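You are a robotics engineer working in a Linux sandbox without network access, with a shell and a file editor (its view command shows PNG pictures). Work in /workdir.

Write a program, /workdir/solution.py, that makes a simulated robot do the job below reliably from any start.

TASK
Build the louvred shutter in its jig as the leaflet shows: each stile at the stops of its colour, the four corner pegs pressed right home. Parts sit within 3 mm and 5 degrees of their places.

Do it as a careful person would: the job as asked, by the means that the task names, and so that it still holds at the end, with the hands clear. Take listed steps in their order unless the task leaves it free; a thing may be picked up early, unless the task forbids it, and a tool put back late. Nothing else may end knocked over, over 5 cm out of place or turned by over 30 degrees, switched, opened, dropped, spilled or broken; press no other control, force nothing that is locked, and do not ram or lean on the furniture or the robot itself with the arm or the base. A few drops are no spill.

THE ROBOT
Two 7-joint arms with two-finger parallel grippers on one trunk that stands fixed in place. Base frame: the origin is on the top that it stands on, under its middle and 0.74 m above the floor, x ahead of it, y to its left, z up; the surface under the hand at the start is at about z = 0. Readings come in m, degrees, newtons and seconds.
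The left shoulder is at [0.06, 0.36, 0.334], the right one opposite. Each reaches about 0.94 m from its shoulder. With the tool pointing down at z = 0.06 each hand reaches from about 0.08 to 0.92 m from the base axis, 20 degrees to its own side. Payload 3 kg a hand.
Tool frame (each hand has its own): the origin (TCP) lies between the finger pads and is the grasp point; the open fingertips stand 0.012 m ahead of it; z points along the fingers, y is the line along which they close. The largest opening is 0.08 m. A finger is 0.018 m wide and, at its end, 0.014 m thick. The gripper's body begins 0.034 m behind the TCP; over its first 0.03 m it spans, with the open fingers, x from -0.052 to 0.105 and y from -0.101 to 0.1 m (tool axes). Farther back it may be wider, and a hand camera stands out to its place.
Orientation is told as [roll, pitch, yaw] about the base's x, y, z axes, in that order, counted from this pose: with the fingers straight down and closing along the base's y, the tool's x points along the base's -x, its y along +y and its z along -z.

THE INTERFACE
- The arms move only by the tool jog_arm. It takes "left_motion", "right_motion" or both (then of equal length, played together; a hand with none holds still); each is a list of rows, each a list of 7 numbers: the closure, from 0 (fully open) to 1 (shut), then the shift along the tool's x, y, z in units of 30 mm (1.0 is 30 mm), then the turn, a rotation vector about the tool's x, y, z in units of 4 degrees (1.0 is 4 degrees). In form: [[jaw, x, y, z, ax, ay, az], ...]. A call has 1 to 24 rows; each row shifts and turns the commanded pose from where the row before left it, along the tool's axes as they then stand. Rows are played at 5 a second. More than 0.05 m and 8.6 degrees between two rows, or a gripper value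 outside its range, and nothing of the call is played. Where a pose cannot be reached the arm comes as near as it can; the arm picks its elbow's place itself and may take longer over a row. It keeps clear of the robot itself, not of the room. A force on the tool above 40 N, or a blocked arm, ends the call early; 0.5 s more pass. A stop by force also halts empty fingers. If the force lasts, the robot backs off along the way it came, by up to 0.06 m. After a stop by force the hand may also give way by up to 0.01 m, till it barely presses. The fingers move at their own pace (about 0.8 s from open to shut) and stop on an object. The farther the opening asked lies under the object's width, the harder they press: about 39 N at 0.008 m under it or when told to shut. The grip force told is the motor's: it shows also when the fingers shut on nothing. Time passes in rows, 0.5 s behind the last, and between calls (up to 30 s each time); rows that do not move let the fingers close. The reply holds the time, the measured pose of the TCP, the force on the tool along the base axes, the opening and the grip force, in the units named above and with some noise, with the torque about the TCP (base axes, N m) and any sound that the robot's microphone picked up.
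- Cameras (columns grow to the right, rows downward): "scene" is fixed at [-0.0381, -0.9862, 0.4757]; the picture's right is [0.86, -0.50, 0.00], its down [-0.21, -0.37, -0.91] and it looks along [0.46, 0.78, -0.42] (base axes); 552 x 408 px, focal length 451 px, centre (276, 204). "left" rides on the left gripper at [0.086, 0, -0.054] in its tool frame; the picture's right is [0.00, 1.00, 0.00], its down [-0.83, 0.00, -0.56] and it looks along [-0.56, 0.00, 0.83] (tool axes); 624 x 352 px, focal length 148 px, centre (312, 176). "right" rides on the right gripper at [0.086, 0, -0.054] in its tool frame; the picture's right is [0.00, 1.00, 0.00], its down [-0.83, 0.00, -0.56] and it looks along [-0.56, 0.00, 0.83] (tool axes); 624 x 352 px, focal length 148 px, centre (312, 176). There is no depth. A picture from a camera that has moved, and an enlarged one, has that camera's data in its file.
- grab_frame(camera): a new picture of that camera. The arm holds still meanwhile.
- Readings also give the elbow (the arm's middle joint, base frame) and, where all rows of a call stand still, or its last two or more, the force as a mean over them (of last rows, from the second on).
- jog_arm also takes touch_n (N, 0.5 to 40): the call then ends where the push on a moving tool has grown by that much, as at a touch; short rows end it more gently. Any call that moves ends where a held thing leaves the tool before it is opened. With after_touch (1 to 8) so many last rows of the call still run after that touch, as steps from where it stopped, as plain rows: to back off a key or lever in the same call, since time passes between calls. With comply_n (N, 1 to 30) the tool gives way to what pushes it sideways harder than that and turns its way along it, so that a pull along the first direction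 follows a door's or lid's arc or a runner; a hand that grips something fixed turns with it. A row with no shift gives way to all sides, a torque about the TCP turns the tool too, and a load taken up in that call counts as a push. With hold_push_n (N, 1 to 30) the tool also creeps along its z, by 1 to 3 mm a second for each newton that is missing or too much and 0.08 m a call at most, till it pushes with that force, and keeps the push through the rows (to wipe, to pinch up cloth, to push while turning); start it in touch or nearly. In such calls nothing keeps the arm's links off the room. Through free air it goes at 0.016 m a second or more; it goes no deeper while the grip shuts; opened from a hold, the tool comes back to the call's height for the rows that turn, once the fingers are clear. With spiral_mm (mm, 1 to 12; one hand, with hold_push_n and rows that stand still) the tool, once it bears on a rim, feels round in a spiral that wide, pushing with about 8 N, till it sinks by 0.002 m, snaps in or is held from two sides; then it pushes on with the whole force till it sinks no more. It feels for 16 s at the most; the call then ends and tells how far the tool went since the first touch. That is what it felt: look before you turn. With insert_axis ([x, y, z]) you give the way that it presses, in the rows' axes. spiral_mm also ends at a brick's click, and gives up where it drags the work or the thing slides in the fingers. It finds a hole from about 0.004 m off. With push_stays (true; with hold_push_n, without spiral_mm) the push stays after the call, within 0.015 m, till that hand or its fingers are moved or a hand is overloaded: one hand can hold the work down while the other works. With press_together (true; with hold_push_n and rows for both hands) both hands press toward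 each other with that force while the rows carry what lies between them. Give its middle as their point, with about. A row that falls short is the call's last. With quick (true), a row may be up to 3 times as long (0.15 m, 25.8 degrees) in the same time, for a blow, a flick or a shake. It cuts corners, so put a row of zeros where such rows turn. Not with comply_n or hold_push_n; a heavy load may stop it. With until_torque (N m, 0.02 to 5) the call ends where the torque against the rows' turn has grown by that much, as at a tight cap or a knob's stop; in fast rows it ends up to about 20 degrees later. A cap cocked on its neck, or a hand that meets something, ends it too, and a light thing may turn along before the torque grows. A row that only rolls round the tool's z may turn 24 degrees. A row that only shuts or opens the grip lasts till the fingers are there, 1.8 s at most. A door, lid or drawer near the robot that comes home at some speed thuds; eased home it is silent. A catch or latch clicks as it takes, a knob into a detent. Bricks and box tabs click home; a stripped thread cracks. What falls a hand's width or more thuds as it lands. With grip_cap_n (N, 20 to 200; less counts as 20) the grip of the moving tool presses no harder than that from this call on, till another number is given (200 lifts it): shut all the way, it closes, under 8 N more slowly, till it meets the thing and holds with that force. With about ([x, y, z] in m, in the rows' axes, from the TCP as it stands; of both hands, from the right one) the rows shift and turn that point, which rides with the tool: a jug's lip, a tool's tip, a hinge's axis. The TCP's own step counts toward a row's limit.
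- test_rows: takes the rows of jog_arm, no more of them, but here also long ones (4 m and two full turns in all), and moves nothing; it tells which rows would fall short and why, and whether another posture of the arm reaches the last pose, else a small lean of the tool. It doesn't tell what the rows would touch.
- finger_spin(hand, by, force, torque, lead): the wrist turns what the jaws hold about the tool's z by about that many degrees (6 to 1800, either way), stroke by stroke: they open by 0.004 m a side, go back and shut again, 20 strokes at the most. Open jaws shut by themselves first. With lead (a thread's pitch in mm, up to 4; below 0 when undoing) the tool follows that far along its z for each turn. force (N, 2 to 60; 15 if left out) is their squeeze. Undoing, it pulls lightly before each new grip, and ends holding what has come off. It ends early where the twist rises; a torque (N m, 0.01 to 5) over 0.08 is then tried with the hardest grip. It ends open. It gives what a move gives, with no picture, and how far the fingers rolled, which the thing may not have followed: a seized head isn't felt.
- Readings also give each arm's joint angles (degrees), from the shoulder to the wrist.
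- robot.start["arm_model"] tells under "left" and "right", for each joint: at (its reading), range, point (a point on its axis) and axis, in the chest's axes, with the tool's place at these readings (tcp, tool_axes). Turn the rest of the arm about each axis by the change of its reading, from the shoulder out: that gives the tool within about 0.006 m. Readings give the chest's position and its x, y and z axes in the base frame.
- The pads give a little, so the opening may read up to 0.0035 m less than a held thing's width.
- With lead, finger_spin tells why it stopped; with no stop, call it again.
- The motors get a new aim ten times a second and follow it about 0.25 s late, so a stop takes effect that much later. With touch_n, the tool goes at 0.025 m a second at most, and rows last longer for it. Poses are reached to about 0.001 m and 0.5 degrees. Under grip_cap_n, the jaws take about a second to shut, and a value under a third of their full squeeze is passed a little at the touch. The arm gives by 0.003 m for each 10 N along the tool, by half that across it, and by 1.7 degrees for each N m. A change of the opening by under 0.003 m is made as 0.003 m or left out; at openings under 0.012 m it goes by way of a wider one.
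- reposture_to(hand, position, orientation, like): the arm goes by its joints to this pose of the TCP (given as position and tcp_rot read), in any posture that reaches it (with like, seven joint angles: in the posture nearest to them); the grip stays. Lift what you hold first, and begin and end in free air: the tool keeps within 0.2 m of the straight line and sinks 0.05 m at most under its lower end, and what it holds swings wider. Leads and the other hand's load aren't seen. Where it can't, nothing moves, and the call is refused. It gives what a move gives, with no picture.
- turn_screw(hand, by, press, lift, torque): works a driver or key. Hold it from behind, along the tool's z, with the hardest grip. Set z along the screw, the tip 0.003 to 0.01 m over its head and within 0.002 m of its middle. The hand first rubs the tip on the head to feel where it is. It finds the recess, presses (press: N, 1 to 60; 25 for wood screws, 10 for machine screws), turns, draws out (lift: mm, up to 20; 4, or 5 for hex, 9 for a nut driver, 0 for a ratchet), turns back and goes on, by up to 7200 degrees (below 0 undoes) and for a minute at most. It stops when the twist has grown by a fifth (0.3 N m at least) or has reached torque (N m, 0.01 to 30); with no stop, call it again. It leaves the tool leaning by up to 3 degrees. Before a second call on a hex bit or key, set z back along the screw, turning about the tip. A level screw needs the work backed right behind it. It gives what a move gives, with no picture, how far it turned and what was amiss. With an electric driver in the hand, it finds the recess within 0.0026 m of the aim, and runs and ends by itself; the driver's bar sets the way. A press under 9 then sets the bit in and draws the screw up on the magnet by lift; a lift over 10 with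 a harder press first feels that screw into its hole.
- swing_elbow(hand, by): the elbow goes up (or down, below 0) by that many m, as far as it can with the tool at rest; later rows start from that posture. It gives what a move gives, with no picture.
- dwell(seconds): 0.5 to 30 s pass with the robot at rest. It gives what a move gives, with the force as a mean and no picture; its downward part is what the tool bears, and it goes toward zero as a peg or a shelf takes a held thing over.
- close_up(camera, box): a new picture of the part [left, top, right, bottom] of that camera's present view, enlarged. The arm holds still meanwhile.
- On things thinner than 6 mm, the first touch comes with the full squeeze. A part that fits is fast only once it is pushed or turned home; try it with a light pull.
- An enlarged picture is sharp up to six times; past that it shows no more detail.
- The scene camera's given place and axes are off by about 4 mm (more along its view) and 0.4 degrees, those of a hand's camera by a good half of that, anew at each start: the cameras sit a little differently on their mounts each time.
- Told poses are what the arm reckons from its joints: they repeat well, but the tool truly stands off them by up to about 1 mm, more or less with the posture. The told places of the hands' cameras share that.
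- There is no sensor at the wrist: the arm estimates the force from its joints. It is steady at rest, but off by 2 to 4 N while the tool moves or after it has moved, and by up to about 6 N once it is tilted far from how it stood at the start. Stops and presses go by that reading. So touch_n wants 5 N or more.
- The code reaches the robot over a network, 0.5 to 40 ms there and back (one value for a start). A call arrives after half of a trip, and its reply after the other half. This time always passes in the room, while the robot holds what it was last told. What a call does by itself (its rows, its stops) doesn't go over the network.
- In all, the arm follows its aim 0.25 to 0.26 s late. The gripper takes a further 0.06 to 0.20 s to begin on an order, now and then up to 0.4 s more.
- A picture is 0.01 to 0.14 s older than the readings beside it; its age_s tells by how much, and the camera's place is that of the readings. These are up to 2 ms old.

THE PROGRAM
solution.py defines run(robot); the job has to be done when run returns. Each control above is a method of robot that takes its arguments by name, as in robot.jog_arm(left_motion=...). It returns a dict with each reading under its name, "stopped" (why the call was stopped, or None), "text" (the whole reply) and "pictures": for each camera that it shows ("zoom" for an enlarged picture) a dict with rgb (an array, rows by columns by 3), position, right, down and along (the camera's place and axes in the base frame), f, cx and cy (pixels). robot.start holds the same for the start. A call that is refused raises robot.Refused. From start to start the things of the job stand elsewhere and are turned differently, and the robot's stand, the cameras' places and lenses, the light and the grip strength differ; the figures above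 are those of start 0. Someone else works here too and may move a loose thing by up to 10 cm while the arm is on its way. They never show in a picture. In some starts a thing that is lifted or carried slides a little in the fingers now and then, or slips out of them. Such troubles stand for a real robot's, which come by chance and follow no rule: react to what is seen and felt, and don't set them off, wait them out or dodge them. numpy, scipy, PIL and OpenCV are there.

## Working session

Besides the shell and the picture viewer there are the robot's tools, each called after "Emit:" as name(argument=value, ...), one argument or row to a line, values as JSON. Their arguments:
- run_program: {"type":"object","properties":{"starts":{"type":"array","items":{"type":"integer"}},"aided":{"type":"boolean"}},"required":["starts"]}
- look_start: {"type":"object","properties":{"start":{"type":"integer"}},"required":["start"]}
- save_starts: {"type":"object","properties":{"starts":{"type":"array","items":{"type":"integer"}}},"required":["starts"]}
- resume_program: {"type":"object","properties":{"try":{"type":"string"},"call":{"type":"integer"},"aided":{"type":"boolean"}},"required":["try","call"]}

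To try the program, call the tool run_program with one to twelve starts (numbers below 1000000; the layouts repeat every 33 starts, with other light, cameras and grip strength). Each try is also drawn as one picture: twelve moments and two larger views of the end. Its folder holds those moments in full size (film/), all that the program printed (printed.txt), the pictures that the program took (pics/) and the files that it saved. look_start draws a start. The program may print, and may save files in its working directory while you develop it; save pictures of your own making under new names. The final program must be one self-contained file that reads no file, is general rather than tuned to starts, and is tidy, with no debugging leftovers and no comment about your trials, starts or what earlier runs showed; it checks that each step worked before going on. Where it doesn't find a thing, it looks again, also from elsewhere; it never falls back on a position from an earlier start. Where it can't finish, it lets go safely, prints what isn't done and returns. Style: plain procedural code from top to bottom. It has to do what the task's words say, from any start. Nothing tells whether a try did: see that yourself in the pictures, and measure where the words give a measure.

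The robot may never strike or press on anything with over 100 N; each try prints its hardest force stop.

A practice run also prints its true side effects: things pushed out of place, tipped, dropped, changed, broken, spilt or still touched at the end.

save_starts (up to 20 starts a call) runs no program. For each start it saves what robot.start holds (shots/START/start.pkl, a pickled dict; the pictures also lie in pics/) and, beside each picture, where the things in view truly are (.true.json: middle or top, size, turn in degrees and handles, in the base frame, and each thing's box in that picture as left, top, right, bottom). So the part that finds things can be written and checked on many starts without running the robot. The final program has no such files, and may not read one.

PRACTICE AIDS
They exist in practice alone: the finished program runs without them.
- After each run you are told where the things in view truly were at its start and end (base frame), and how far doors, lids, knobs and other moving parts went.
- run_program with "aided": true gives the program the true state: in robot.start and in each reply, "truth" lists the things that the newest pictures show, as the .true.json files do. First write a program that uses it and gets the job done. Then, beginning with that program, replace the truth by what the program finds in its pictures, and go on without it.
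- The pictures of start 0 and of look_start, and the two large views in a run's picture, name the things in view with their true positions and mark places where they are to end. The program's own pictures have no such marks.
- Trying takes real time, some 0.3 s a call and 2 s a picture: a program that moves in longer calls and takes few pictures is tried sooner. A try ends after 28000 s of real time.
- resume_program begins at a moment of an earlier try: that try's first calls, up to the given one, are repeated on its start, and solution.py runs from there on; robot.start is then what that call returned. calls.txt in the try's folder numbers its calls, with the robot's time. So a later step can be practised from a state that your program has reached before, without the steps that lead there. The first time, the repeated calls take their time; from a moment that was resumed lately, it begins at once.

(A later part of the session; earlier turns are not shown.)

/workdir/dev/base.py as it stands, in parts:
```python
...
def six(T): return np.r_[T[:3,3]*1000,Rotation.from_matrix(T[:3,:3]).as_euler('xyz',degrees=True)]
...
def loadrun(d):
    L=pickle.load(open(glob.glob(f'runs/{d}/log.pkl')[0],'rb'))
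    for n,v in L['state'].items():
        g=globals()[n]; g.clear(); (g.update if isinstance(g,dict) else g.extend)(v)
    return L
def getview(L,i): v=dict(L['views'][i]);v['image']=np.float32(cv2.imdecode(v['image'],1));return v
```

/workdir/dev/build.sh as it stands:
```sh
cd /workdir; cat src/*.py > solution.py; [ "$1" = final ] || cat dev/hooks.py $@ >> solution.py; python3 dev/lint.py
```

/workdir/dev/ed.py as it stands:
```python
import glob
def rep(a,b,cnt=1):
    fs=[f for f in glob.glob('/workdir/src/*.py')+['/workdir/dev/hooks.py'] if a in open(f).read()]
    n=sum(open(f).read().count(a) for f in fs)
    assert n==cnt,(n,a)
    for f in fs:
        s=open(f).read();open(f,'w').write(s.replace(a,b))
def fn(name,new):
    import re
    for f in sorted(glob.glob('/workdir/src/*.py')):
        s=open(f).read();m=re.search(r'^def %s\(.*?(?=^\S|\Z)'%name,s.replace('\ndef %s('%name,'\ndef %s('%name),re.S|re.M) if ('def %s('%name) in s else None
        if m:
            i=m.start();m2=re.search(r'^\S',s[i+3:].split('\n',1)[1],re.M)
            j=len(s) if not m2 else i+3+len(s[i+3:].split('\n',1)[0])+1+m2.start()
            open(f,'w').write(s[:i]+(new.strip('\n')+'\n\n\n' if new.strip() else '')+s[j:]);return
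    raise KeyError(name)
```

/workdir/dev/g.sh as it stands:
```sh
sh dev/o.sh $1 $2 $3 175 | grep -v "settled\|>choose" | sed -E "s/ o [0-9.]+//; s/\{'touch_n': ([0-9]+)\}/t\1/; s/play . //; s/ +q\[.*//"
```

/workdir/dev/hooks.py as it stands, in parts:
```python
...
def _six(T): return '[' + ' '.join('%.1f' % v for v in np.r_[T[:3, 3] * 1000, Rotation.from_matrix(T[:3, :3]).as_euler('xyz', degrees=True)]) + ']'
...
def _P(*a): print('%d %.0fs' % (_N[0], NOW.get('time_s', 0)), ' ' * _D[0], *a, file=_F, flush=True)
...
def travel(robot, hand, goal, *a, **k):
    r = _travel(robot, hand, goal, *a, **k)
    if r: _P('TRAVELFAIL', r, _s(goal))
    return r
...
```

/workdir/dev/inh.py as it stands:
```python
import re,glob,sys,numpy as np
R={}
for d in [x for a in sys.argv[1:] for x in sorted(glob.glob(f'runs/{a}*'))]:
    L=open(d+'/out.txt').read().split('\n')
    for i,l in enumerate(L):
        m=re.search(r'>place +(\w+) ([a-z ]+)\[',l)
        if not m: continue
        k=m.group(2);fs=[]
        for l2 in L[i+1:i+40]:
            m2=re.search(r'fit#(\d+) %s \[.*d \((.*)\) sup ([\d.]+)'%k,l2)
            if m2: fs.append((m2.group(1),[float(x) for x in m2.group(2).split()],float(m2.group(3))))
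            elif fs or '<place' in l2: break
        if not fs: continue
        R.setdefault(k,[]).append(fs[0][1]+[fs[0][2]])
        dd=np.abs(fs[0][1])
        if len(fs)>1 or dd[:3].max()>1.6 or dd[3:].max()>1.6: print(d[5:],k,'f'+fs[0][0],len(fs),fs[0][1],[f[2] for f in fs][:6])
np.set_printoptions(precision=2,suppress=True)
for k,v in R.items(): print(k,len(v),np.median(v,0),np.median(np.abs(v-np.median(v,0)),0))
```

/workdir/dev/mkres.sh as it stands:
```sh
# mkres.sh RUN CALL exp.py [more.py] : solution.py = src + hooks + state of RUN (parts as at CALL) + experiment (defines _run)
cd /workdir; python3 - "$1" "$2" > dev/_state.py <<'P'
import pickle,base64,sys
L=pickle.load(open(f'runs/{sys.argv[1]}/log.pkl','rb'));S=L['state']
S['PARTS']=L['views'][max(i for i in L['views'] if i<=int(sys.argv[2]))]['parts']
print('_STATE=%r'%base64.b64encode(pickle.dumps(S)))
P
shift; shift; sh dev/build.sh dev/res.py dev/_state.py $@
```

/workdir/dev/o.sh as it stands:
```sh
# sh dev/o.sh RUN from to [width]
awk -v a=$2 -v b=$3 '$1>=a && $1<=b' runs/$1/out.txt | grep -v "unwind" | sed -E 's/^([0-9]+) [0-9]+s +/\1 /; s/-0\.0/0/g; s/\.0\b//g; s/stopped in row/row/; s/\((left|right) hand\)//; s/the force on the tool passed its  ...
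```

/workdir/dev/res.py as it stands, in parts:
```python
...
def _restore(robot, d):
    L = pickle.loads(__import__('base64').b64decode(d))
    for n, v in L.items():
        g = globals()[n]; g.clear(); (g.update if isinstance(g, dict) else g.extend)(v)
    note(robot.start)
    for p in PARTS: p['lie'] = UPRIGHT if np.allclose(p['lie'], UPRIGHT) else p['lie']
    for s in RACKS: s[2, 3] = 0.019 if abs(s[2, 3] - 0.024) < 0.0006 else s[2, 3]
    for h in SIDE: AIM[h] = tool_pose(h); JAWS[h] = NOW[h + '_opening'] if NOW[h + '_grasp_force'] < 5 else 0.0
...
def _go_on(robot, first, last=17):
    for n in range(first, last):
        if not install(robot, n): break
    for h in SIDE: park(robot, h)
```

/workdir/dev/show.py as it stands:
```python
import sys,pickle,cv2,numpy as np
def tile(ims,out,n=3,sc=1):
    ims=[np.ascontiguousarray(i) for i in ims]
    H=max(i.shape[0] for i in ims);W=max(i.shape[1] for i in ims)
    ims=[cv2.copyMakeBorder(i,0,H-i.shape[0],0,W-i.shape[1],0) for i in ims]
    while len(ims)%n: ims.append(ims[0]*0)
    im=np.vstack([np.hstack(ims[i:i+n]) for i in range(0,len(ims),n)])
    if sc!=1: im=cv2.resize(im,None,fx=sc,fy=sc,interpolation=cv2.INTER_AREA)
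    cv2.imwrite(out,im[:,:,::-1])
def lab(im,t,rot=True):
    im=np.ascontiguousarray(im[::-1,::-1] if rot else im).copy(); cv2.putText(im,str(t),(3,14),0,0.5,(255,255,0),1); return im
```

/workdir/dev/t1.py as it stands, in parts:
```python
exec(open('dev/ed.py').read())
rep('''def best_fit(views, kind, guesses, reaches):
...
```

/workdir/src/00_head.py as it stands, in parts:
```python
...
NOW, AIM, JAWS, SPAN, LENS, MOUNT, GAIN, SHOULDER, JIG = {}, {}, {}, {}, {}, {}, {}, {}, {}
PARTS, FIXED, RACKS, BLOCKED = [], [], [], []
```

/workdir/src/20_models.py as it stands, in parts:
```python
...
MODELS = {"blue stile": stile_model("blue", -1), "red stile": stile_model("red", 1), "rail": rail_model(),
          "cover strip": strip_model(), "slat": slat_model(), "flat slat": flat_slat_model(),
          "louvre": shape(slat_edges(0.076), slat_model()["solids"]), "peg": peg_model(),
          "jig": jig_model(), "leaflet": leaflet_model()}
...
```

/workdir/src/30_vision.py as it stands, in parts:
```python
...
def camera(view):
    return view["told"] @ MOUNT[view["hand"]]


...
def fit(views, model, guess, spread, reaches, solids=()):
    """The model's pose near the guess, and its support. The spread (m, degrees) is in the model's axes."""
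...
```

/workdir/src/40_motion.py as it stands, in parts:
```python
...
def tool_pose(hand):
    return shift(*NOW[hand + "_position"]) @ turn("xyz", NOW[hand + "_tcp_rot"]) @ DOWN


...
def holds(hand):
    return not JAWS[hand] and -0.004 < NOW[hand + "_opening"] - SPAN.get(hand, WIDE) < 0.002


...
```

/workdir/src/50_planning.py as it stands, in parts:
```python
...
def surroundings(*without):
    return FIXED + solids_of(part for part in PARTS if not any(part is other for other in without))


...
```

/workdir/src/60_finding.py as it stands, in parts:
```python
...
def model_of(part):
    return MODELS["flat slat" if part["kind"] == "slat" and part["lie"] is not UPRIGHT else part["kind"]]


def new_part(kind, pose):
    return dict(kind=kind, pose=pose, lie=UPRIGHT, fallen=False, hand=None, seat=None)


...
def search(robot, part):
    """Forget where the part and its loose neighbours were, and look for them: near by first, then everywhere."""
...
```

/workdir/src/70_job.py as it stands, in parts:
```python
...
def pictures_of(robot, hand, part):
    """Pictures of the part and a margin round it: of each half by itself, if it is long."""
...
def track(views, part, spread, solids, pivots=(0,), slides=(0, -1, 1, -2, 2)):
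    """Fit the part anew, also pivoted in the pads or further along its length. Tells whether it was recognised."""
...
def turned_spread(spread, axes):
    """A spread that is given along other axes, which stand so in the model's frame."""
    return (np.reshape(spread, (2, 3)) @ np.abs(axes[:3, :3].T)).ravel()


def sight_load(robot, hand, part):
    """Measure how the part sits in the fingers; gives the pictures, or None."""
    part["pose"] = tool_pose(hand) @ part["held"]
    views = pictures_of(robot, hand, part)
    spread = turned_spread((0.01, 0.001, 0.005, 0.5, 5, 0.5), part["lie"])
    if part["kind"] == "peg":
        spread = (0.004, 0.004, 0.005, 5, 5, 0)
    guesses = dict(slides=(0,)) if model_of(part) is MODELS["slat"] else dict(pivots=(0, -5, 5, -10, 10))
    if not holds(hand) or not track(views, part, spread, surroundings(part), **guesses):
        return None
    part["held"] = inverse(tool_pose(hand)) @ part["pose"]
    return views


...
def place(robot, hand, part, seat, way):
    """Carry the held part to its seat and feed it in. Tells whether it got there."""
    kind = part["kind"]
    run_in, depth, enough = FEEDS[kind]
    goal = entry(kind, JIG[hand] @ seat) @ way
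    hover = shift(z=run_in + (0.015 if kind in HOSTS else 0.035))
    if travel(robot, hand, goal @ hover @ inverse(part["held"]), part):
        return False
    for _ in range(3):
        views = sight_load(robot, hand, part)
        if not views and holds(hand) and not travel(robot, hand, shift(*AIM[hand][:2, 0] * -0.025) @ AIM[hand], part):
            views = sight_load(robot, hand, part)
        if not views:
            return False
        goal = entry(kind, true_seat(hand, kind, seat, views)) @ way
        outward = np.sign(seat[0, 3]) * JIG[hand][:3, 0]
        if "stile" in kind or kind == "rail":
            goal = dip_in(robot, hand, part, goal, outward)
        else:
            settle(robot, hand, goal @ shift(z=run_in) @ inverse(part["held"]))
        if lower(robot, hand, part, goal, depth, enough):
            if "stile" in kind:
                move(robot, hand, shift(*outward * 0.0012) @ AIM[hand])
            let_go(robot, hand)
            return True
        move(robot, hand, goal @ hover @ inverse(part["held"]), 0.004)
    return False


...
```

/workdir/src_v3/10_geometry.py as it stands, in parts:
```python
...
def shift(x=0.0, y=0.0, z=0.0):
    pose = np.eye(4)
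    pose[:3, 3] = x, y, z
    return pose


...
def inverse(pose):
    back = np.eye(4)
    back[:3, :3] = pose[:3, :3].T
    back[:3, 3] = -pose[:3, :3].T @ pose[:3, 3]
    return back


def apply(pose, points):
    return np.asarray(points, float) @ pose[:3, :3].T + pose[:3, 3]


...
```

```bash
cd /workdir && python3 dev/sf.py 022_start24 f54 v241 f86 && cat dev/sf.py | head -30
```

```text
# sf.py RUN f12 v30 ... : draw fits / views
exec(open('dev/base.py').read())
L=loadrun(sys.argv[1]);ims=[]
for a in sys.argv[2:]:
    if a[0]=='v': ims.append(lab(draw(getview(L,int(a[1:])),[]),a));continue
    ids,name,guess,spread,reaches,solids,T=L['fits'][int(a[1:])]
    for i in ids:
        v=getview(L,i);m=MODELS[name]
        if 'outline' in m: m=m['outline'](apply(inverse(T),camera(v)[:3,3]))
        ims.append(lab(draw(v,[(m,T)],solids),f'{a} v{i}'))
tile(ims,'v/a.png',min(3,len(ims)) if len(ims)!=4 else 2,1 if len(ims)<=4 else 0.8)
```

View /workdir/v/a.png

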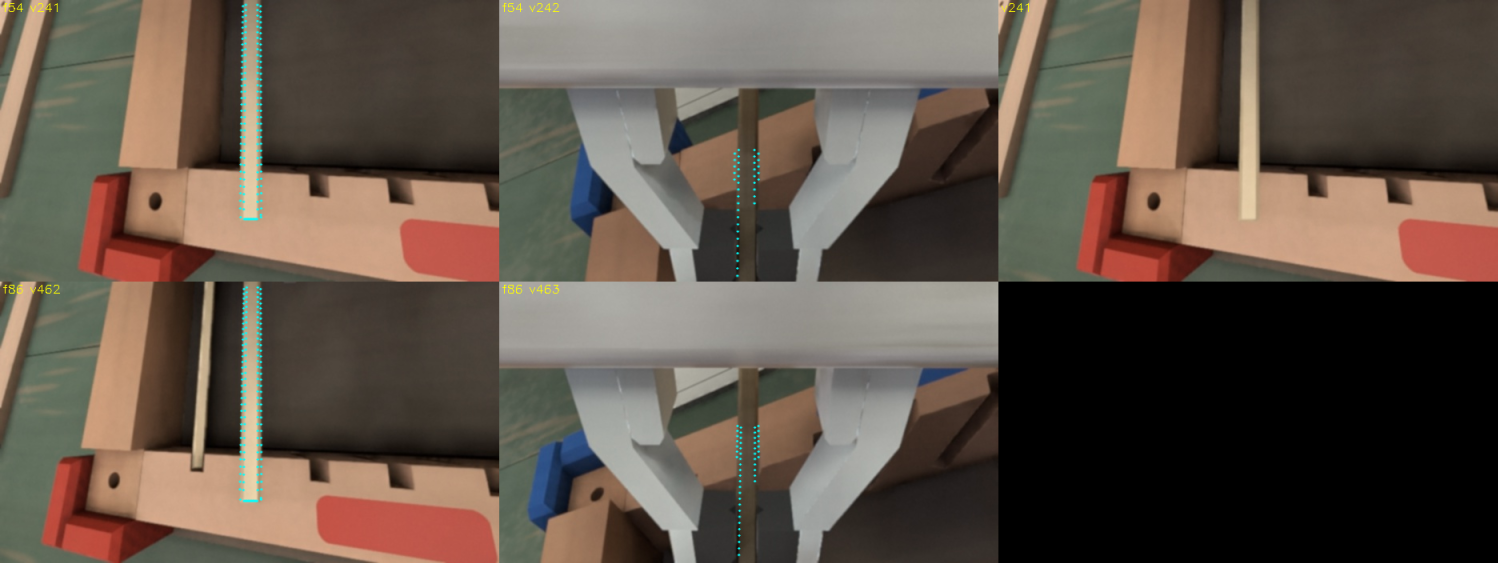

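```bash
cd /workdir && cat > dev/t6.py <<'E'
exec(open('dev/base.py').read())
import re
rows=[]
for r in sorted(glob.glob('runs/02[012]_*'))+sorted(glob.glob('runs/019_*')):
    L=loadrun(r[5:]);first=False;cur=None
    for l in open(r+'/out.txt'):
        if '>place' in l: first='slat' in l;cur=None
        m=re.search(r'fit#(\d+) slat .*sup ([\d.]+)',l)
        if m and first:
            first=False
            ids,name,guess,spread,reaches,solids,T=L['fits'][int(m.group(1))]
            v=L['views'][ids[0]];eye=camera(v)[:3,3];e=apply(inverse(guess),eye);s=np.sign(e[0])
            d=inverse(guess)@T
            near,far=apply(d,[(s*0.087,0,0.0285),(-s*0.087,0,0.0285)])
            # where the ray through the near end meets the original level
            along=(e+(near-e)*(0.0285-e[2])/(near[2]-e[2]))[0]*s-0.087
            cur=[r[5:],int(m.group(1)),along*1000,(near[2]-0.0285)*1000,(far[2]-0.0285)*1000,float(m.group(2)),0];rows.append(cur)
        if cur and 'TOUCH' in l: cur[6]+=1
        if '<place' in l: cur=None
A=np.array([x[2:] for x in rows]);print(len(A),np.median(A,0),np.percentile(A,[5,95],axis=0))
for x in rows:
    if abs(x[2])>1 or abs(x[3])>4 or abs(x[4])>5 or x[6]: print(x[:2],np.round(x[2:],1))
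E
python3 dev/t6.py; python3 dev/inh.py 2>&1 | tail -30
```

```text
180 [ 0.04  1.71 -0.69  0.93  0.  ] [[-0.72  0.05 -2.53  0.75  0.  ]
 [ 0.55  3.26  0.92  0.98  1.  ]]
['020_start31', 83] [-0.2  1.6  1.   1.   1. ]
['020_start9', 130] [-1.3  0.   0.   0.3  0. ]
['021_start26', 109] [ 1.2  2.2 -0.1  0.9  0. ]
['021_start9', 91] [-0.1  2.   1.3  0.9  1. ]
['022_start18', 104] [-1.2 -2.8 -2.9  0.9  0. ]
['022_start24', 54] [ 0.   2.5 11.6  0.8 10. ]
['022_start24', 67] [-0.7  0.9 12.8  0.8  9. ]
['022_start24', 121] [ 0.2  3.5 -2.4  0.8  1. ]
['022_start9', 78] [-0.   1.3  0.7  0.9  1. ]
['019_start17', 98] [-1.6  0.   0.   0.2  1. ]
['019_start17', 112] [-0.7  0.5 -1.9  0.3  4. ]
['019_start17', 130] [ 0.3  4.5 -0.8  0.9  0. ]
['019_start19', 103] [0.4 2.  1.  0.9 1. ]
['019_start22', 95] [-0.3  0.9 -0.4  0.9  1. ]
```

```bash
cd /workdir && sh dev/g.sh 022_start21 130 156; echo; sh dev/g.sh 022_start21 386 408; echo;  sh dev/g.sh 022_start18 478 487
```

```text
130 fit#30 red stile [129, 130] [235.4 30 95.7 0.1 0 -90.2] d (-0.2 -0.3 -0.3 -0.2 0 -0.1) sup 0.89
130 >dip_in  left red stile[235.4 30 95.7 0.1 0 -90.2] [237.6 29.9 12.1 0 0 -89.9] [-1. -0. -0.]
131 7 [240.4 31.6 102.5 0.1 3 -90.1] err (-2.4 0 -2.7 0.2 -0.3 -0.3) F [0, 0.6, -0.4]   
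133 11 [240.4 31.6 83.2 0.1 3 -90.1] err (-0.3 0.6 -0.1 -0.2 0 0.2) F [2, -0.3, -0.9] t8  
133 >touch_off  left [240.4 31.6 83.2 0.1 3 -90.1] [ 0. -1.  0.]
134 3 [240.4 28.6 83.2 0.1 3 -90.1] err (-0.2 0.8 0.1 -0.2 0 0.2) F [1.8, 0.2, -2]   
135 3 [240.4 27.9 83.2 0.1 3 -90.1] err (-0.1 1.1 -0.3 -0.1 0.1 0.2) F [1.6, 2.9, 0]   
136 3 [240.4 27.2 83.2 0.1 3 -90.1] err (-0.1 1.8 -0.3 -0.1 0.1 0.2) F [1.5, 3.1, 0.2]   
136 <touch_off 0.0026
137 9 [240.4 30.4 74.3 0.1 0 -90.1] err (0.1 0.1 -0.4 0 0.2 0.1) F [2.3, -0.9, -2.1] t8  
141 12 [240.4 31.1 51.6 0.1 0 -90.1] err (0.1 -0.6 14.2 0 -0.2 -0.1) F [0.5, -6.7, -1.5] t8 row 6 : TOUCH 
141 <dip_in [237.6 30.3 12.1 0 0 -89.9]
142 13 [237.9 31.1 41.6 0.1 0 -90.1] err (1.2 -1.1 14.6 -0.3 -0.3 -0.3) F [0.3, -5.6, -1.7] t8 row 8 : TOUCH 
143 6 [237.9 29.1 54.7 0.1 0 -90.1] err (0.6 0.7 0.2 0 0.2 -0.3) F [3, -7.1, -1.5]   
145 6 [239.9 29.7 54.7 0.1 0 -90.1] err (-1.4 0.3 0.1 0 0.6 0.3) F [-2.7, -6.3, -0.6]   
148 9 [237.8 29.7 41.6 0.1 0 -90.1] err (-0.2 1.8 0.9 -0.2 0.3 0.2) F [1.5, -3.8, 2.4] t8  
150 4 [236.6 29.7 41.6 0.1 0 -90.1] err (0.7 1.8 0.7 0 0.2 0.1) F [0.9, -1, 1.6]   
151 10 [236.5 29.7 81.6 0.1 0 -90.1] err (-0.2 2.3 -0.8 0.7 0.2 0.2) F [1, -0.5, -2]   
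151 <place True
151 >sits  left red stile[237.9 29.9 12.1 0 0 -89.9] [-97 0 12 0 0 -90]
152 17 [276.9 30.4 137.7 0 34 0] err (0.4 1.6 -1 0.4 0.3 0.4) F [-0.1, -2.9, 0.2]
154 fit#31 red stile [153, 154] [237.5 30.5 12.1 0 0 -89.9] d (-0.1 0.7 0 0 0 0) sup 0.94
154 <sits True
154 <install True
154 >install  2
154 <choose_grip <right,[0 0 40 0 0 0],[0 0 0 0 0 180]>
154 >pick  right rail[438.4 -284.9 -0.7 0 0 85.4] [0 0 40 0 0 0]
155 19 [420 520 320 0 15 0] err (-1.3 1.2 1.9 0.4 0.4 0.2) F [1.4, -3.3, 0.3]
156 16 [438.4 -284.9 74.3 0 0 85.4] err (-1.2 -0.5 0.4 -0.3 -0.2 0) F [-0.4, -2.1, 1.6]

386 30 [431.9 30.1 111.5 -0.1 -0.1 -89.9] err (-1 0.2 -1.4 0 -0.2 -0.1) F [2, 0.7, 0.1]
388 fit#88 cover strip [387, 388] [430.6 30.4 96.6 -0.2 -0.1 90] d (-0.3 0 -0.1 0.1 0 0.1) sup 0.96
389 8 [432.6 30.1 76.7 -0.1 -0.2 -89.9] err (-0.4 -0.1 -1.5 0.1 -0.2 0) F [1.4, -0.7, -0.2]   
393 10 [432.6 30.1 59.7 -0.1 -0.2 -89.9] err (0 -0.6 8.8 0.1 -0.2 -0.1) F [0, -0.7, 2] t8 row 6 : TOUCH 
394 6 [432.6 32.1 67 -0.1 -0.2 -89.9] err (0 -0.3 0.4 0 0.1 -0.2) F [-1.3, -5, -1.3]   
396 6 [430.6 30.1 67 -0.1 -0.2 -89.9] err (0.8 0.7 0.2 -0.1 0 -0.1) F [1.9, -1.1, -0.1]   
399 7 [432.3 30.1 59.7 -0.1 -0.2 -89.9] err (0 0.1 4.5 -0.1 0 -0.1) F [1.1, -1.4, 1.1] t8 row 5 : TOUCH 
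400 6 [432.3 32.1 62.7 -0.1 -0.2 -89.9] err (0.1 -1.9 0.9 -0.4 -0.1 -0.1) F [1.5, -8.4, -1.3]   
402 6 [430.3 29.6 62.7 -0.1 -0.2 -89.9] err (0.6 0.2 0.2 -0.1 0 -0.4) F [1.9, -2.3, -1.8]   
405 6 [432.3 29.6 59.7 -0.1 -0.2 -89.9] err (0.4 0 0.2 0.2 0 0) F [-0.1, -2.2, 0.7] t8  
406 4 [432.3 29.6 59.7 -0.1 -0.2 -89.9] err (0.4 0 0.2 0.2 0 0) F [0.5, -1.7, 0.6]   
407 10 [432.3 29.7 99.7 -0.1 -0.2 -89.9] err (0.7 0.1 0.3 0.2 0 0) F [0.9, -2.3, -2]   
407 <place True
407 >sits  left cover strip[431.9 30.2 47.1 0 0 -89.9] [97 0 47 0 0 -90]
408 17 [470.9 30.7 160.2 0 34 0] err (0.6 0.4 0 -0.1 -0.2 -0.1) F [0, -3.1, 0.2]

478 6 [431.9 180.2 111.9 0 0 55.5] err (0.7 -0.2 -0.5 0.1 0.1 -0.1) F [-0.5, -0.6, 0.6]   
480 19 [431.9 180.2 81.9 0 0 55.5] err (-0.1 0.6 10.8 0.2 -0.1 -0.1) F [0.1, 0, 0.5] t8 row 14 : TOUCH 
481 4 [431.8 180.8 89.7 0 -0.2 55.4] err (0.1 0.1 2.9 -0.2 0.1 0) F [0, 0.1, 5.8]   
482 4 [431.9 180.9 86.7 0 -0.2 55.4] err (0.2 0.7 5.7 -0.1 -0.1 0) F [0.1, -0.2, 10.8]   
483 4 [431.9 180.9 83.7 0 -0.2 55.4] err (0.8 1.2 7.7 -0.1 -0.1 0) F [0, -0.5, 12.5]   
484 4 [431.9 181 80.7 0 -0.2 55.4] err (0.7 1.3 9.8 0 -0.1 0) F [-0.7, -0.7, 18]   
485 4 [431.9 181 77.7 0 -0.2 55.4] err (0.7 1.4 12.3 0 -0.1 0) F [-2.4, -3.3, 23.4]   
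486 TEXT heard: snap
486 4 [431.8 180.8 75.3 0 -0.2 55.4] err (0.5 1.3 11.8 -0.1 -0.1 0) F [-0.6, -0.5, 1.9]  row 3 : LIMIT at 40 N 
487 9 [431.9 180.2 126.9 0 0 55.5] err (0.1 -0.1 -0.4 0.2 -0.3 -0.1) F [0.9, 0.2, -0.5]   
487 <press_peg True
487 <install True
487 >install  14
487 <choose_grip <right,[0 0 61.8 0 12 0],[0 0 0 0 0 90]>
487 >pick  right peg[309.3 -484.4 4 0 0 0] [0 0 61.8 0 12 0]
```

```bash
cd /workdir && python3 - <<'E'
exec(open('dev/ed.py').read())
fn('sight_load','''def sight_load(robot, hand, part, pushed=False):
    """Measure how the part sits in the fingers; gives the pictures, or None.

    The height and slope of a slat hardly show from above, so they are sought only after it has been pushed.
    """
    part["pose"] = tool_pose(hand) @ part["held"]
    views = pictures_of(robot, hand, part)
    spread, guesses = turned_spread((0.01, 0.001, 0.005, 0.5, 5, 0.5), part["lie"]), dict(pivots=(0, -5, 5, -10, 10))
    if part["kind"] == "peg":
        spread = (0.004, 0.004, 0.005, 5, 5, 0)
    elif model_of(part) is MODELS["slat"]:
        spread, guesses = spread if pushed else (0.01, 0.001, 0.0002, 0.5, 0.1, 0.5), dict(slides=(0,))
    if not holds(hand) or not track(views, part, spread, surroundings(part), **guesses):
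        return None
    part["held"] = inverse(tool_pose(hand)) @ part["pose"]
    return views
''')
rep('''    for _ in range(3):
        views = sight_load(robot, hand, part)
        if not views and holds(hand) and not travel(robot, hand, shift(*AIM[hand][:2, 0] * -0.025) @ AIM[hand], part):
            views = sight_load(robot, hand, part)
''','''    for pushed in (False, True, True):
        views = sight_load(robot, hand, part, pushed)
        if not views and holds(hand) and not travel(robot, hand, shift(*AIM[hand][:2, 0] * -0.025) @ AIM[hand], part):
            views = sight_load(robot, hand, part, pushed)
''')
E
cat > dev/t7.py <<'E'
exec(open('dev/base.py').read())
import re
rows=[]
for r in sorted(glob.glob('runs/022_*'))+['runs/019_start17']:
    L=loadrun(r[5:]);first=False
    for l in open(r+'/out.txt'):
        if '>place' in l: first='slat' in l
        m=re.search(r'fit#(\d+) slat .*sup ([\d.]+)',l)
        if m and first:
            first=False
            ids,name,guess,spread,reaches,solids,T=L['fits'][int(m.group(1))]
            V=[getview(L,i) for i in ids]
            T2,s=fit(V,MODELS['slat'],guess,(0.01, 0.001, 0.0002, 0.5, 0.1, 0.5),reaches,solids)
            rows.append(np.r_[six(inverse(guess)@T2),s,float(m.group(2))])
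            if s<0.75 or abs(rows[-1][0])>0.8 or abs(rows[-1][2])>1: print(r,m.group(1),rows[-1])
A=np.array(rows);print(A.mean(0),A.std(0))
E
python3 dev/t7.py; cat dev/drop.py dev/e1.py dev/res.py
```

```text
runs/022_start12 45 [ 0.9  -0.18  0.01  0.03  0.   -0.    0.96  0.97]
runs/022_start18 76 [ 0.6   0.33  0.01 -0.03  0.   -0.33  0.58  0.58]
runs/022_start18 104 [ 1.12 -0.31 -0.05  0.03 -0.01 -0.07  0.88  0.89]
runs/019_start17 98 [ 1.82  1.31  0.01 -0.08 -0.   -0.35  0.35  0.17]
runs/019_start17 112 [ 0.69 -0.09 -0.03  0.02  0.01  0.17  0.33  0.29]
[0.04 0.02 0.01 0.01 0.   0.07 0.89 0.87] [0.46 0.26 0.02 0.04 0.   0.2  0.12 0.15]

# ======== forced drops (practice only)
import random
_DROP = dict(n=None, done=set(), seat=None); _KINDS = ('blue stile', 'red stile', 'rail', 'slat', 'cover strip', 'peg'); _PROB = dict(slat=1.0, peg=1.0)
_jog = _R.__getattr__
def _ga(s, n):
    f = _jog(s, n)
    if n != 'jog_arm': return f
    def g(**k):
        key = [a for a in k if a.endswith('_motion')][0]; hand = key[:-7]; rows = k[key]
        if _DROP['n'] is None or not holds(hand): return f(**k)
        if len(rows) <= _DROP['n']: _DROP['n'] -= len(rows); return f(**k)
        n, _DROP['n'] = _DROP['n'], None
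        jaw = 1 - max(0.014, SPAN[hand] + 0.006) / WIDE
        rows = rows[:n] + [[jaw] + r[1:] for r in (rows + [[0] * 7] * 3)[n:n + 3]]
        _P('NOTE forced drop'); f(**{key: rows[:24]}); r = dict(f(**{key: [[1.0] + [0] * 6] * 3})); r['stopped'] = 'forced'; return r
    return g
_R.__getattr__ = _ga
_install = install
def install(robot, number):
    if number == 0: random.seed(float(NOW['left_position'][0]) + LENS['left']['f'])
    _DROP['n'] = random.randint(10, 22) if random.random() < _PROB.get(SEATS[number][0], 0.4) else None
    r = _install(robot, number)
    return r or SEATS[number][0] in ('slat', 'peg')
def _run(robot):
    _restore(robot, _STATE); random.seed(5)
    search(robot, dict(new_part('slat', shift(0.355,-0.155,0.09)), fallen=True))
    PARTS[:] = [p for p in PARTS if p['kind'] != 'slat' or p['fallen']] + [dict(p, seat=99) for p in PARTS if p['kind'] == 'slat' and not p['fallen']]
    _install(robot, 7)

# ---- resume support
def _restore(robot, d):
    L = pickle.loads(__import__('base64').b64decode(d))
    for n, v in L.items():
        g = globals()[n]; g.clear(); (g.update if isinstance(g, dict) else g.extend)(v)
    note(robot.start)
    for p in PARTS: p['lie'] = UPRIGHT if np.allclose(p['lie'], UPRIGHT) else p['lie']
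    for s in RACKS: s[2, 3] = 0.019 if abs(s[2, 3] - 0.024) < 0.0006 else s[2, 3]
    for h in SIDE: AIM[h] = tool_pose(h); JAWS[h] = NOW[h + '_opening'] if NOW[h + '_grasp_force'] < 5 else 0.0
def _truth(robot, word):
    r = robot.grab_frame(camera='scene')
    _P('TRUTH', [(t['name'], t.get('centre'), t.get('tilt')) if isinstance(t, dict) and 'name' in t else t for t in r.get('truth', []) if word in str(t)])
def _go_on(robot, first, last=17):
    for n in range(first, last):
        if not install(robot, n): break
    for h in SIDE: park(robot, h)
```

```bash
cd /workdir && sh dev/g.sh 021_start9 466 490 | grep -v "^$" | head -40; sed -n 470,490p runs/021_start9/calls.txt
```

```text
467 fit#102 cover strip [466, 467] [237.4 30.9 46.8 0.2 0 -90.3] d (-0.4 0.1 0 -0.1 -0.1 0) sup 1.00
467 <sits True
467 <install True
467 >install  13
467 <choose_grip <right,[0 0 61 0 0 0],[0 0 0 0 0 90]>
467 >pick  right peg[351.7 -484.4 4 0 0 0] [0 0 61 0 0 0]
468 19 [420 520 320 0 15 0] err (-2.7 1.4 -1.5 -0.4 0.1 0) F [2, 0.7, 0]
469 10 [351.7 -484.4 100 0 0 0] err (-1.2 0.8 0.3 0 0.1 0.3) F [0.1, -0.5, 1]   
470 fit#103 peg [470] [352.2 -484.8 4 0.1 -1.4 0] d (0.5 -0.4 0 0.1 -1.4 0) sup 1.00
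471 7 [350.8 -484.9 85.9 0 0 0] err (-0.9 0.5 0.8 0 0.1 0.3) F [0.4, 0.5, -0.8] t12  
475 9 [350.8 -484.9 64.9 0 0 0] err (-0.5 -0.2 0.5 0 -0.3 -0.2) F [-0.5, 0, 0.3] t12  
476 4 [350.8 -484.9 64.9 0 0 0] err (-0.5 -0.2 0.4 0 -0.3 -0.2) F [-0.3, -0.1, 0.3]   
477 10 [350.8 -484.9 111 0 0 0] err (-0.7 0.1 0.7 0 -0.3 -0.2) F [-0.9, 0.8, 0.4]   
477 <pick True
477 >place  right peg[350.6 -484.8 50.3 0 0 0] [97 150 15 0 0 0] [0 0 0 0 0 90]
479 43 [431.8 180 137.6 -0.1 -0.4 90] err (77.9 -160 -2.6 -0.2 -0.1 -17.3) F [1.5, -0.1, -0.6]  row 9 : the held thing left the tool
479 TRAVELFAIL row 9 : the held thing left the tool; the commanded pose is now the measured one [431.8 180 137.6 -0.1 -0.4 90]
479 <place False
480 4 [509.7 20 135 -0.2 -0.2 72.7] err (0 0.1 -0.1 0 0 0) F [0.7, -0.1, -1.1]   
481 9 [509.5 19.9 175 -0.2 -0.2 72.7] err (-0.2 -0.1 -0.2 0 0 0) F [-0.1, -0.5, -0.6]   
481 >search  peg[510 20.3 73.6 -0.2 0.1 72.9]
481 >spot_fallen  right peg 0.5100 0.0203
482 10 [443.3 -17.9 247.4 0 6 30] err (0.7 0 0.4 0.2 0.2 -0.1) F [1.4, -0.9, -0.6]   
484 16 [548.3 -46.4 247.4 0 6 120] err (0.2 0 -0.2 -0.1 0.2 -0.2) F [-1, 0.1, 0.2]
486 10 [458.5 109.1 237 0 50 120] err (0 0.4 0.1 -0.1 -0.1 0.1) F [1.8, 1.4, 0.4]   
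487 Traceback (most recent call last):
487 JIG left [335.1 30.3 -0.1 0.1 0 -0.4] [0.5 -1.7 -3.8 0 -0.2 0.3]
487 JIG right [335.3 30.4 0 0.1 -0.1 0.2] [-1.3 0.3 -2.6 -0.1 0.2 0]
487 END cpu 59
470 714.1 s close_up
471 716.0 s jog_arm
472 717.1 s jog_arm
473 718.3 s jog_arm
474 719.4 s jog_arm
475 721.7 s jog_arm
476 723.4 s jog_arm
477 725.9 s jog_arm
478 731.3 s jog_arm
479 733.4 s jog_arm
480 734.9 s jog_arm
481 737.2 s jog_arm
482 739.8 s jog_arm
483 739.8 s close_up
484 743.5 s jog_arm
485 743.5 s close_up
486 746.3 s jog_arm
487 746.3 s close_up
```

```bash
cd /workdir && cat > dev/e1.py <<'E'
def _run(robot):
    _restore(robot, _STATE)
    for p in PARTS: _P(p['kind'], p['seat'], _six(p['pose']))
    search(robot, dict(new_part('peg', shift(0.51,0.0203,0.0736)), fallen=True))
    _go_on(robot, 13, 14)
E
sh dev/mkres.sh 021_start9 485 dev/e1.py
```

```text
undefined [] unused []
```

Emit:
resume_program(
  try="021_start9",
  call=481,
)

```text
start 9: the program ran to its end; ended at 829 s after 44 calls; force stops 0; side effects: none; picture: runs/023_start9/film.png
truly, at the start (base frame, m): front shutter stile middle [0.395, 0.354, 0.018], turned -2.0 degrees; cover strip middle [0.37, 0.415, 0.005], turned 0.0 degrees; shutter rail middle [0.42, -0.301, 0.023], turned -4.0 degrees; back shutter stile middle [0.332, 0.275, 0.018], turned -4.0 degrees; cover strip middle [0.346, 0.508, 0.005], turned 9.0 degrees; shutter rail middle [0.612, -0.286, 0.023], turned -24.0 degrees; louvre slat middle [0.29, -0.213, 0.023], turned -90.0 degrees; louvre slat middle [0.29, -0.247, 0.023], turned -90.0 degrees; louvre slat middle [0.29, -0.281, 0.023], turned -90.0 degrees; louvre slat middle [0.29, -0.315, 0.023], turned -90.0 degrees; louvre slat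 middle [0.29, -0.349, 0.023], turned -90.0 degrees; louvre slat middle [0.29, -0.383, 0.023], turned -90.0 degrees; louvre slat middle [0.29, -0.417, 0.023], turned -90.0 degrees; corner peg middle [0.267, -0.485, 0.034], turned -90.0 degrees; corner peg middle [0.309, -0.485, 0.034], turned -90.0 degrees; corner peg middle [0.351, -0.485, 0.034], turned -90.0 degrees
truly, at the end (base frame, m): front shutter stile middle [0.238, 0.03, 0.03], turned -90.0 degrees; cover strip middle [0.432, 0.03, 0.052], turned -90.0 degrees; shutter rail middle [0.335, 0.18, 0.035], turned 90.0 degrees; back shutter stile middle [0.432, 0.03, 0.03], turned -90.0 degrees; cover strip middle [0.238, 0.03, 0.052], turned -90.0 degrees; shutter rail middle [0.335, -0.12, 0.035], turned -90.0 degrees; louvre slat middle [0.335, 0.132, 0.032], turned -90.0 degrees; louvre slat middle [0.335, 0.1, 0.032], turned -90.0 degrees; louvre slat middle [0.334, 0.068, 0.032], turned -90.0 degrees; louvre slat middle [0.334, 0.036, 0.032], turned -90.0 degrees; louvre slat middle [0.335, 0.004, 0.032], turned -90.0 degrees; louvre slat middle [0.335, -0.028, 0.032], turned -90.0 degrees; louvre slat middle [0.335, -0.06, 0.032], turned -90.0 degrees; corner peg middle [0.267, -0.485, 0.034], turned -90.0 degrees; corner peg middle [0.432, 0.18, 0.045], turned 0.0 degrees; corner peg middle [0.502, 0.029, 0.004], turned 21.0 degrees
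```

```bash
cd /workdir && sh dev/g.sh 023_start9 1 44 | head -60
```

```text
1 10 [443.3 -18 247.4 0 6 30] err (0.3 0.2 0.1 0.1 0 0.2) F [1.5, -0.4, -0.8]   
3 16 [548.3 -46.4 247.4 0 6 120] err (0 0.4 0.3 -0.1 0.3 -0.2) F [-0.5, -0.1, 0.3]
5 10 [458.5 109.1 237 0 50 120] err (0.4 0.6 -0.2 0 -0.1 -0.2) F [2.1, 0.7, 1.5]   
6 fit#0 BEST of 12 [2, 4, 6] <peg[490.7 58.9 3.5 -30.4 -89.2 141.6],0.9778>
8 29 [490.5 50.6 129.9 0 6 -60] err (0.2 0.6 0.5 0.3 0.1 0.2) F [0, -1.8, 0.3]
10 16 [481.8 20 129.9 0 6 30] err (0.6 0 -0.1 0.3 -0.1 -0.1) F [0.8, -0.6, -0.2]
12 16 [512.5 11.3 129.9 0 6 120] err (0.5 0.8 0.2 0.3 0.2 0.1) F [-0.6, -0.9, 1.9]
13 fit#1 BEST of 12 [9, 11, 13, 2] <peg[513.1 0.8 4.2 102.1 -89.3 -170.8],0.8525>
13 <spot_fallen None
13 <search None
13 >install  13
13 <choose_grip None
13 <choose_grip <right,[0 0 61.8 0 12 0],[0 0 0 0 0 90]>
13 >pick  right peg[309.8 -484.3 4 0 0 0] [0 0 61.8 0 12 0]
14 23 [309.8 -484.3 100.8 0 12 0] err (0.2 1.2 -1 0 0.1 0.1) F [-0.3, -0.1, 1.6]
15 fit#2 peg [15] [309.7 -484.6 4 0.1 -1 0] d (-0.1 -0.3 0 0.1 -1 0) sup 0.96
16 7 [308.7 -484.7 86.8 0 12 0] err (0.2 0.5 -0.6 0 0.1 0.1) F [-0.5, -1.1, -0.3] t12  
20 9 [308.7 -484.7 65.8 0 12 0] err (0.1 -0.6 0.5 0 0.1 0.1) F [0.5, -0.3, -0.4] t12  
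21 4 [308.7 -484.7 65.8 0 12 0] err (0.1 -0.6 0.5 0 0.1 -0.4) F [0.5, -0.3, 0.2]   
22 10 [308.7 -484.7 111.8 0 12 0] err (-0.1 -0.7 0.4 0 0.1 -0.4) F [-1, -0.2, 0]   
22 <pick True
22 >place  right peg[308.5 -485.4 49.9 0 0 0] [97 150 15 0 0 0] [0 0 0 0 0 90]
24 45 [431.8 180.6 138.6 -0.1 12 89.7] err (1.6 -0.5 1 0 0 -0.2) F [0.7, -1, -0.3]
25 fit#3 peg [25] [433.8 181.2 76 0 -0.2 89.9] d (0.3 1 -1.2 0.1 0.1 0) sup 1.00
25 fit#4 cover strip [25] [433.2 30.1 46.8 0 0.1 -89.9] d (0.9 -0.5 -0.3 0 0 0) sup 1.00
26 6 [432.4 179.1 124.6 -0.1 12.1 89.7] err (2.1 -0.7 1.2 0 0 -0.2) F [-0.8, 0.3, 1.2]   
28 19 [432.5 179.2 81.6 -0.1 12.1 89.7] err (0.5 0.1 1.6 0 0.1 -0.3) F [-0.5, -1.3, 4.7] t8  
29 4 [432.5 179.2 81.6 -0.1 12.1 89.7] err (0.2 -0.7 0 0 -0.2 0.1) F [0.5, -0.7, 0.7]   
30 9 [432.4 187.6 120.7 -0.1 12.1 89.7] err (0.1 -0.3 -0.1 0 -0.2 0.1) F [-0.2, -0.7, 1.8]   
30 <place True
30 >press_peg  right [97 150 15 0 0 0]
31 9 [431.9 180.6 127.3 0 0 55.5] err (0.1 -0.2 0 0.1 -0.2 0.1) F [0.2, 1, 0]   
32 6 [431.9 180.6 112.3 0 0 55.5] err (-0.1 0.3 -0.7 0.1 -0.2 0.1) F [-0.1, -0.2, 1]   
34 19 [431.9 180.6 82.3 0 0 55.5] err (0.3 -0.3 9.3 0 -0.1 0.1) F [-0.2, 0.4, 1] t8 row 15 : TOUCH 
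35 4 [432.1 180.3 88.6 -0.1 -0.1 55.6] err (0.5 0.1 2.1 0.1 -0.1 0) F [-0.5, 1, 3.9]   
36 4 [432.1 180.3 85.6 -0.1 -0.1 55.6] err (0.4 0.7 5.2 0.2 -0.2 0) F [-0.6, 0.9, 9.4]   
37 4 [432 180.4 82.6 -0.1 -0.1 55.6] err (0.5 0.9 7.2 0.2 -0.2 0) F [-1.4, -0.9, 12.5]   
38 TEXT heard: snap
38 4 [431.8 180.3 79.6 -0.1 -0.1 55.6] err (0.8 1.2 8.1 0.3 -0.2 0) F [-1.5, -2.3, 14.3]   
39 4 [431.7 180.1 76.6 -0.1 -0.1 55.6] err (0.9 1.4 11 0.4 -0.3 0) F [-3, -2.6, 19.4]   
40 4 [431.4 179.9 73.6 -0.1 -0.1 55.6] err (1.2 1.6 14 0.4 -0.3 0) F [-5.2, -5.2, 25.5]   
41 4 [431 179.5 71.8 -0.1 -0.1 55.6] err (1.6 2 15.7 0.4 -0.4 0) F [-4.1, -6.3, 29]   
42 11 [431.9 180.6 127.3 0 0 55.5] err (-0.3 0.2 0.1 -0.1 -0.1 -0.4) F [-0.3, -1.2, -0.8]   
42 <press_peg True
42 <install True
44 29 [420 -520 320 0 15 0] err (-3.3 0.4 2.6 -0.2 0 -0.2) F [-0.7, 1.3, -0.4]
44 JIG left [335.1 30.3 -0.1 0.1 0 -0.4] [0.5 -1.7 -3.8 0 -0.2 0.3]
44 JIG right [335.3 30.4 0 0.1 -0.1 0.2] [-1.3 0.3 -2.6 -0.1 0.2 0]
44 END cpu 4
```

```bash
cd /workdir && sed -i 's/_go_on(robot, 13, 14)/_go_on(robot, 13, 17)/' dev/e1.py && sh dev/mkres.sh 021_start9 485 dev/e1.py
```

```text
undefined [] unused []
```

Emit:
resume_program(
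  try="021_start9",
  call=481,
)

```text
start 9: the program ran to its end; ended at 2354 s after 479 calls; force stops 9, the hardest at 55 N; side effects: none; picture: runs/024_start9/film.png
truly, at the start (base frame, m): front shutter stile middle [0.395, 0.354, 0.018], turned -2.0 degrees; cover strip middle [0.37, 0.415, 0.005], turned 0.0 degrees; shutter rail middle [0.42, -0.301, 0.023], turned -4.0 degrees; back shutter stile middle [0.332, 0.275, 0.018], turned -4.0 degrees; cover strip middle [0.346, 0.508, 0.005], turned 9.0 degrees; shutter rail middle [0.612, -0.286, 0.023], turned -24.0 degrees; louvre slat middle [0.29, -0.213, 0.023], turned -90.0 degrees; louvre slat middle [0.29, -0.247, 0.023], turned -90.0 degrees; louvre slat middle [0.29, -0.281, 0.023], turned -90.0 degrees; louvre slat middle [0.29, -0.315, 0.023], turned -90.0 degrees; louvre slat middle [0.29, -0.349, 0.023], turned -90.0 degrees; louvre slat middle [0.29, -0.383, 0.023], turned -90.0 degrees; louvre slat middle [0.29, -0.417, 0.023], turned -90.0 degrees; corner peg middle [0.267, -0.485, 0.034], turned -90.0 degrees; corner peg middle [0.309, -0.485, 0.034], turned -90.0 degrees; corner peg middle [0.351, -0.485, 0.034], turned -90.0 degrees
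truly, at the end (base frame, m): front shutter stile middle [0.238, 0.03, 0.03], turned -90.0 degrees; cover strip middle [0.431, 0.03, 0.052], turned -90.0 degrees; shutter rail middle [0.335, 0.18, 0.035], turned 90.0 degrees; back shutter stile middle [0.432, 0.03, 0.03], turned -90.0 degrees; cover strip middle [0.238, 0.03, 0.052], turned -90.0 degrees; shutter rail middle [0.335, -0.12, 0.035], turned -90.0 degrees; louvre slat middle [0.335, 0.132, 0.032], turned -90.0 degrees; louvre slat middle [0.335, 0.1, 0.032], turned -90.0 degrees; louvre slat middle [0.334, 0.068, 0.032], turned -90.0 degrees; louvre slat middle [0.334, 0.036, 0.032], turned -90.0 degrees; louvre slat middle [0.335, 0.004, 0.032], turned -90.0 degrees; louvre slat middle [0.335, -0.028, 0.032], turned -90.0 degrees; louvre slat middle [0.335, -0.06, 0.032], turned -90.0 degrees; corner peg middle [0.432, -0.12, 0.045], turned -30.0 degrees; corner peg middle [0.432, 0.18, 0.045], turned 0.0 degrees; corner peg middle [0.538, -0.1, 0.004], turned -160.0 degrees
```

```bash
cd /workdir; sh dev/g.sh 024_start9 100 200 | grep -v "^[0-9]* [0-9]* \[.*\] err.*F \[[^]]*\] *$" | head -70 | cut -c1-170
```

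```text
101 TEXT heard: snap
104 <press_peg True
104 <install True
104 >install  16
104 <choose_grip None
104 >slide  peg[513.1 0.8 4.2 -100.9 -89.4 32.2] [-97 -150 15 0 0 0]
110 26 [493 52.2 14.1 0 0 -8.7] err (0.2 -0.2 6.5 0.2 0 0) F [3.1, 0, 1.1] t6 row 23 : TOUCH 
111 17 [545.4 -81.9 17.1 0 0 -8.7] err (-29.4 72.7 3.3 0.3 0.1 -0.1) F [1.9, 1.8, 1.7] t25 row 10 : LIMIT at 41 N 
112 >search  peg[535.9 -60.6 4.2 -71.6 -89.4 2.8]
112 >spot_fallen  right peg 0.5359 0606
121 fit#11 BEST of 16 [117, 119, 121] <peg[497.6 42 3.6 1.1 -89.1 109.7],0.9541>
128 fit#12 BEST of 12 [124, 126, 128, 117] <peg[519.8 -16.2 4.6 165.5 -89.8 125.7],0.6604>
128 <spot_fallen None
128 <search None
128 <slide True
128 <choose_grip None
128 >slide  peg[519.8 -16.2 4.6 165.5 -89.8 125.7] [-97 -150 15 0 0 0]
134 26 [499.8 35.3 14.5 0 0 -8.8] err (-0.2 0.2 6 0 -0.1 0) F [2.8, 1.1, 0.5] t6 row 24 : TOUCH 
135 16 [547.6 -87.7 17 0 0 -8.8] err (-32.7 84.1 3.4 0 0.4 0) F [2.7, 0.2, 0.7] t25 row 8 : LIMIT at 40 N 
136 >search  peg[534.7 -55.1 4.4 -103.4 -89.6 34.6]
136 >spot_fallen  right peg 0.5347 0551
143 fit#13 BEST of 16 [139, 141, 143] <peg[499.7 34.8 3.5 12 -88.6 99],0.8537>
150 fit#14 BEST of 12 [146, 148, 150, 139] <peg[522.3 -23.6 3.8 140.5 -89.7 150.7],0.7843>
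150 <spot_fallen None
150 <search None
150 <slide True
150 <choose_grip None
150 >slide  peg[522.3 -23.6 3.8 140.5 -89.7 150.7] [-97 -150 15 0 0 0]
158 26 [502.3 27.9 13.7 0 0 -8.8] err (-0.3 -0.5 6.6 -0.3 0.4 0.1) F [1.3, -0.3, 1.7] t6 row 23 : TOUCH 
159 15 [545.7 -84 16.8 0 0 -8.8] err (-13.7 35 3.4 0.6 -0.2 -0.4) F [1.7, 3.3, 5.7] t25 row 11 : LIMIT at 55 N 
160 >search  peg[551.7 -100.4 3.9 68.6 -89.4 -137.8]
160 >spot_fallen  right peg 0.5517 -0.1004
167 fit#15 BEST of 8 [163, 165, 167] <peg[533.4 -45.6 4.6 122.6 -89.4 168.7],0.7551>
174 fit#16 BEST of 12 [170, 172, 174, 163] <peg[533.3 -45 4.6 104.9 -89.3 -173.8],0.8750>
174 <spot_fallen None
174 <search None
174 <slide True
174 <choose_grip None
174 >slide  peg[533.3 -45 4.6 104.9 -89.3 -173.8] [-97 -150 15 0 0 0]
180 26 [525.6 -39.6 15.4 0 30 171.1] err (0.8 -0.8 12.9 -0.4 0.6 0.1) F [2.5, -0.4, 1.1] t6 row 21 : TOUCH 
181 17 [557.7 -155.9 24.8 0 30 171.1] err (-1.3 0 -0.8 0.3 -0.4 -0.2) F [2.6, 0.4, 0.4] t25  
182 >search  peg[564.1 -161.2 7.2 92 -88.9 -161.1]
182 >spot_fallen  right peg 0.5641 -0.1612
190 fit#17 BEST of 8 [186, 188, 190] <peg[511 12.4 3.9 -18.2 -88.4 129.2],0.8824>
197 fit#18 BEST of 12 [193, 195, 197, 186] <peg[533.3 -45.3 4.6 -101.2 -89 32.3],0.7627>
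197 <spot_fallen None
197 <search None
197 <slide True
197 <choose_grip None
197 >slide  peg[533.3 -45.3 4.6 -101.2 -89 32.3] [-97 -150 15 0 0 0]
```

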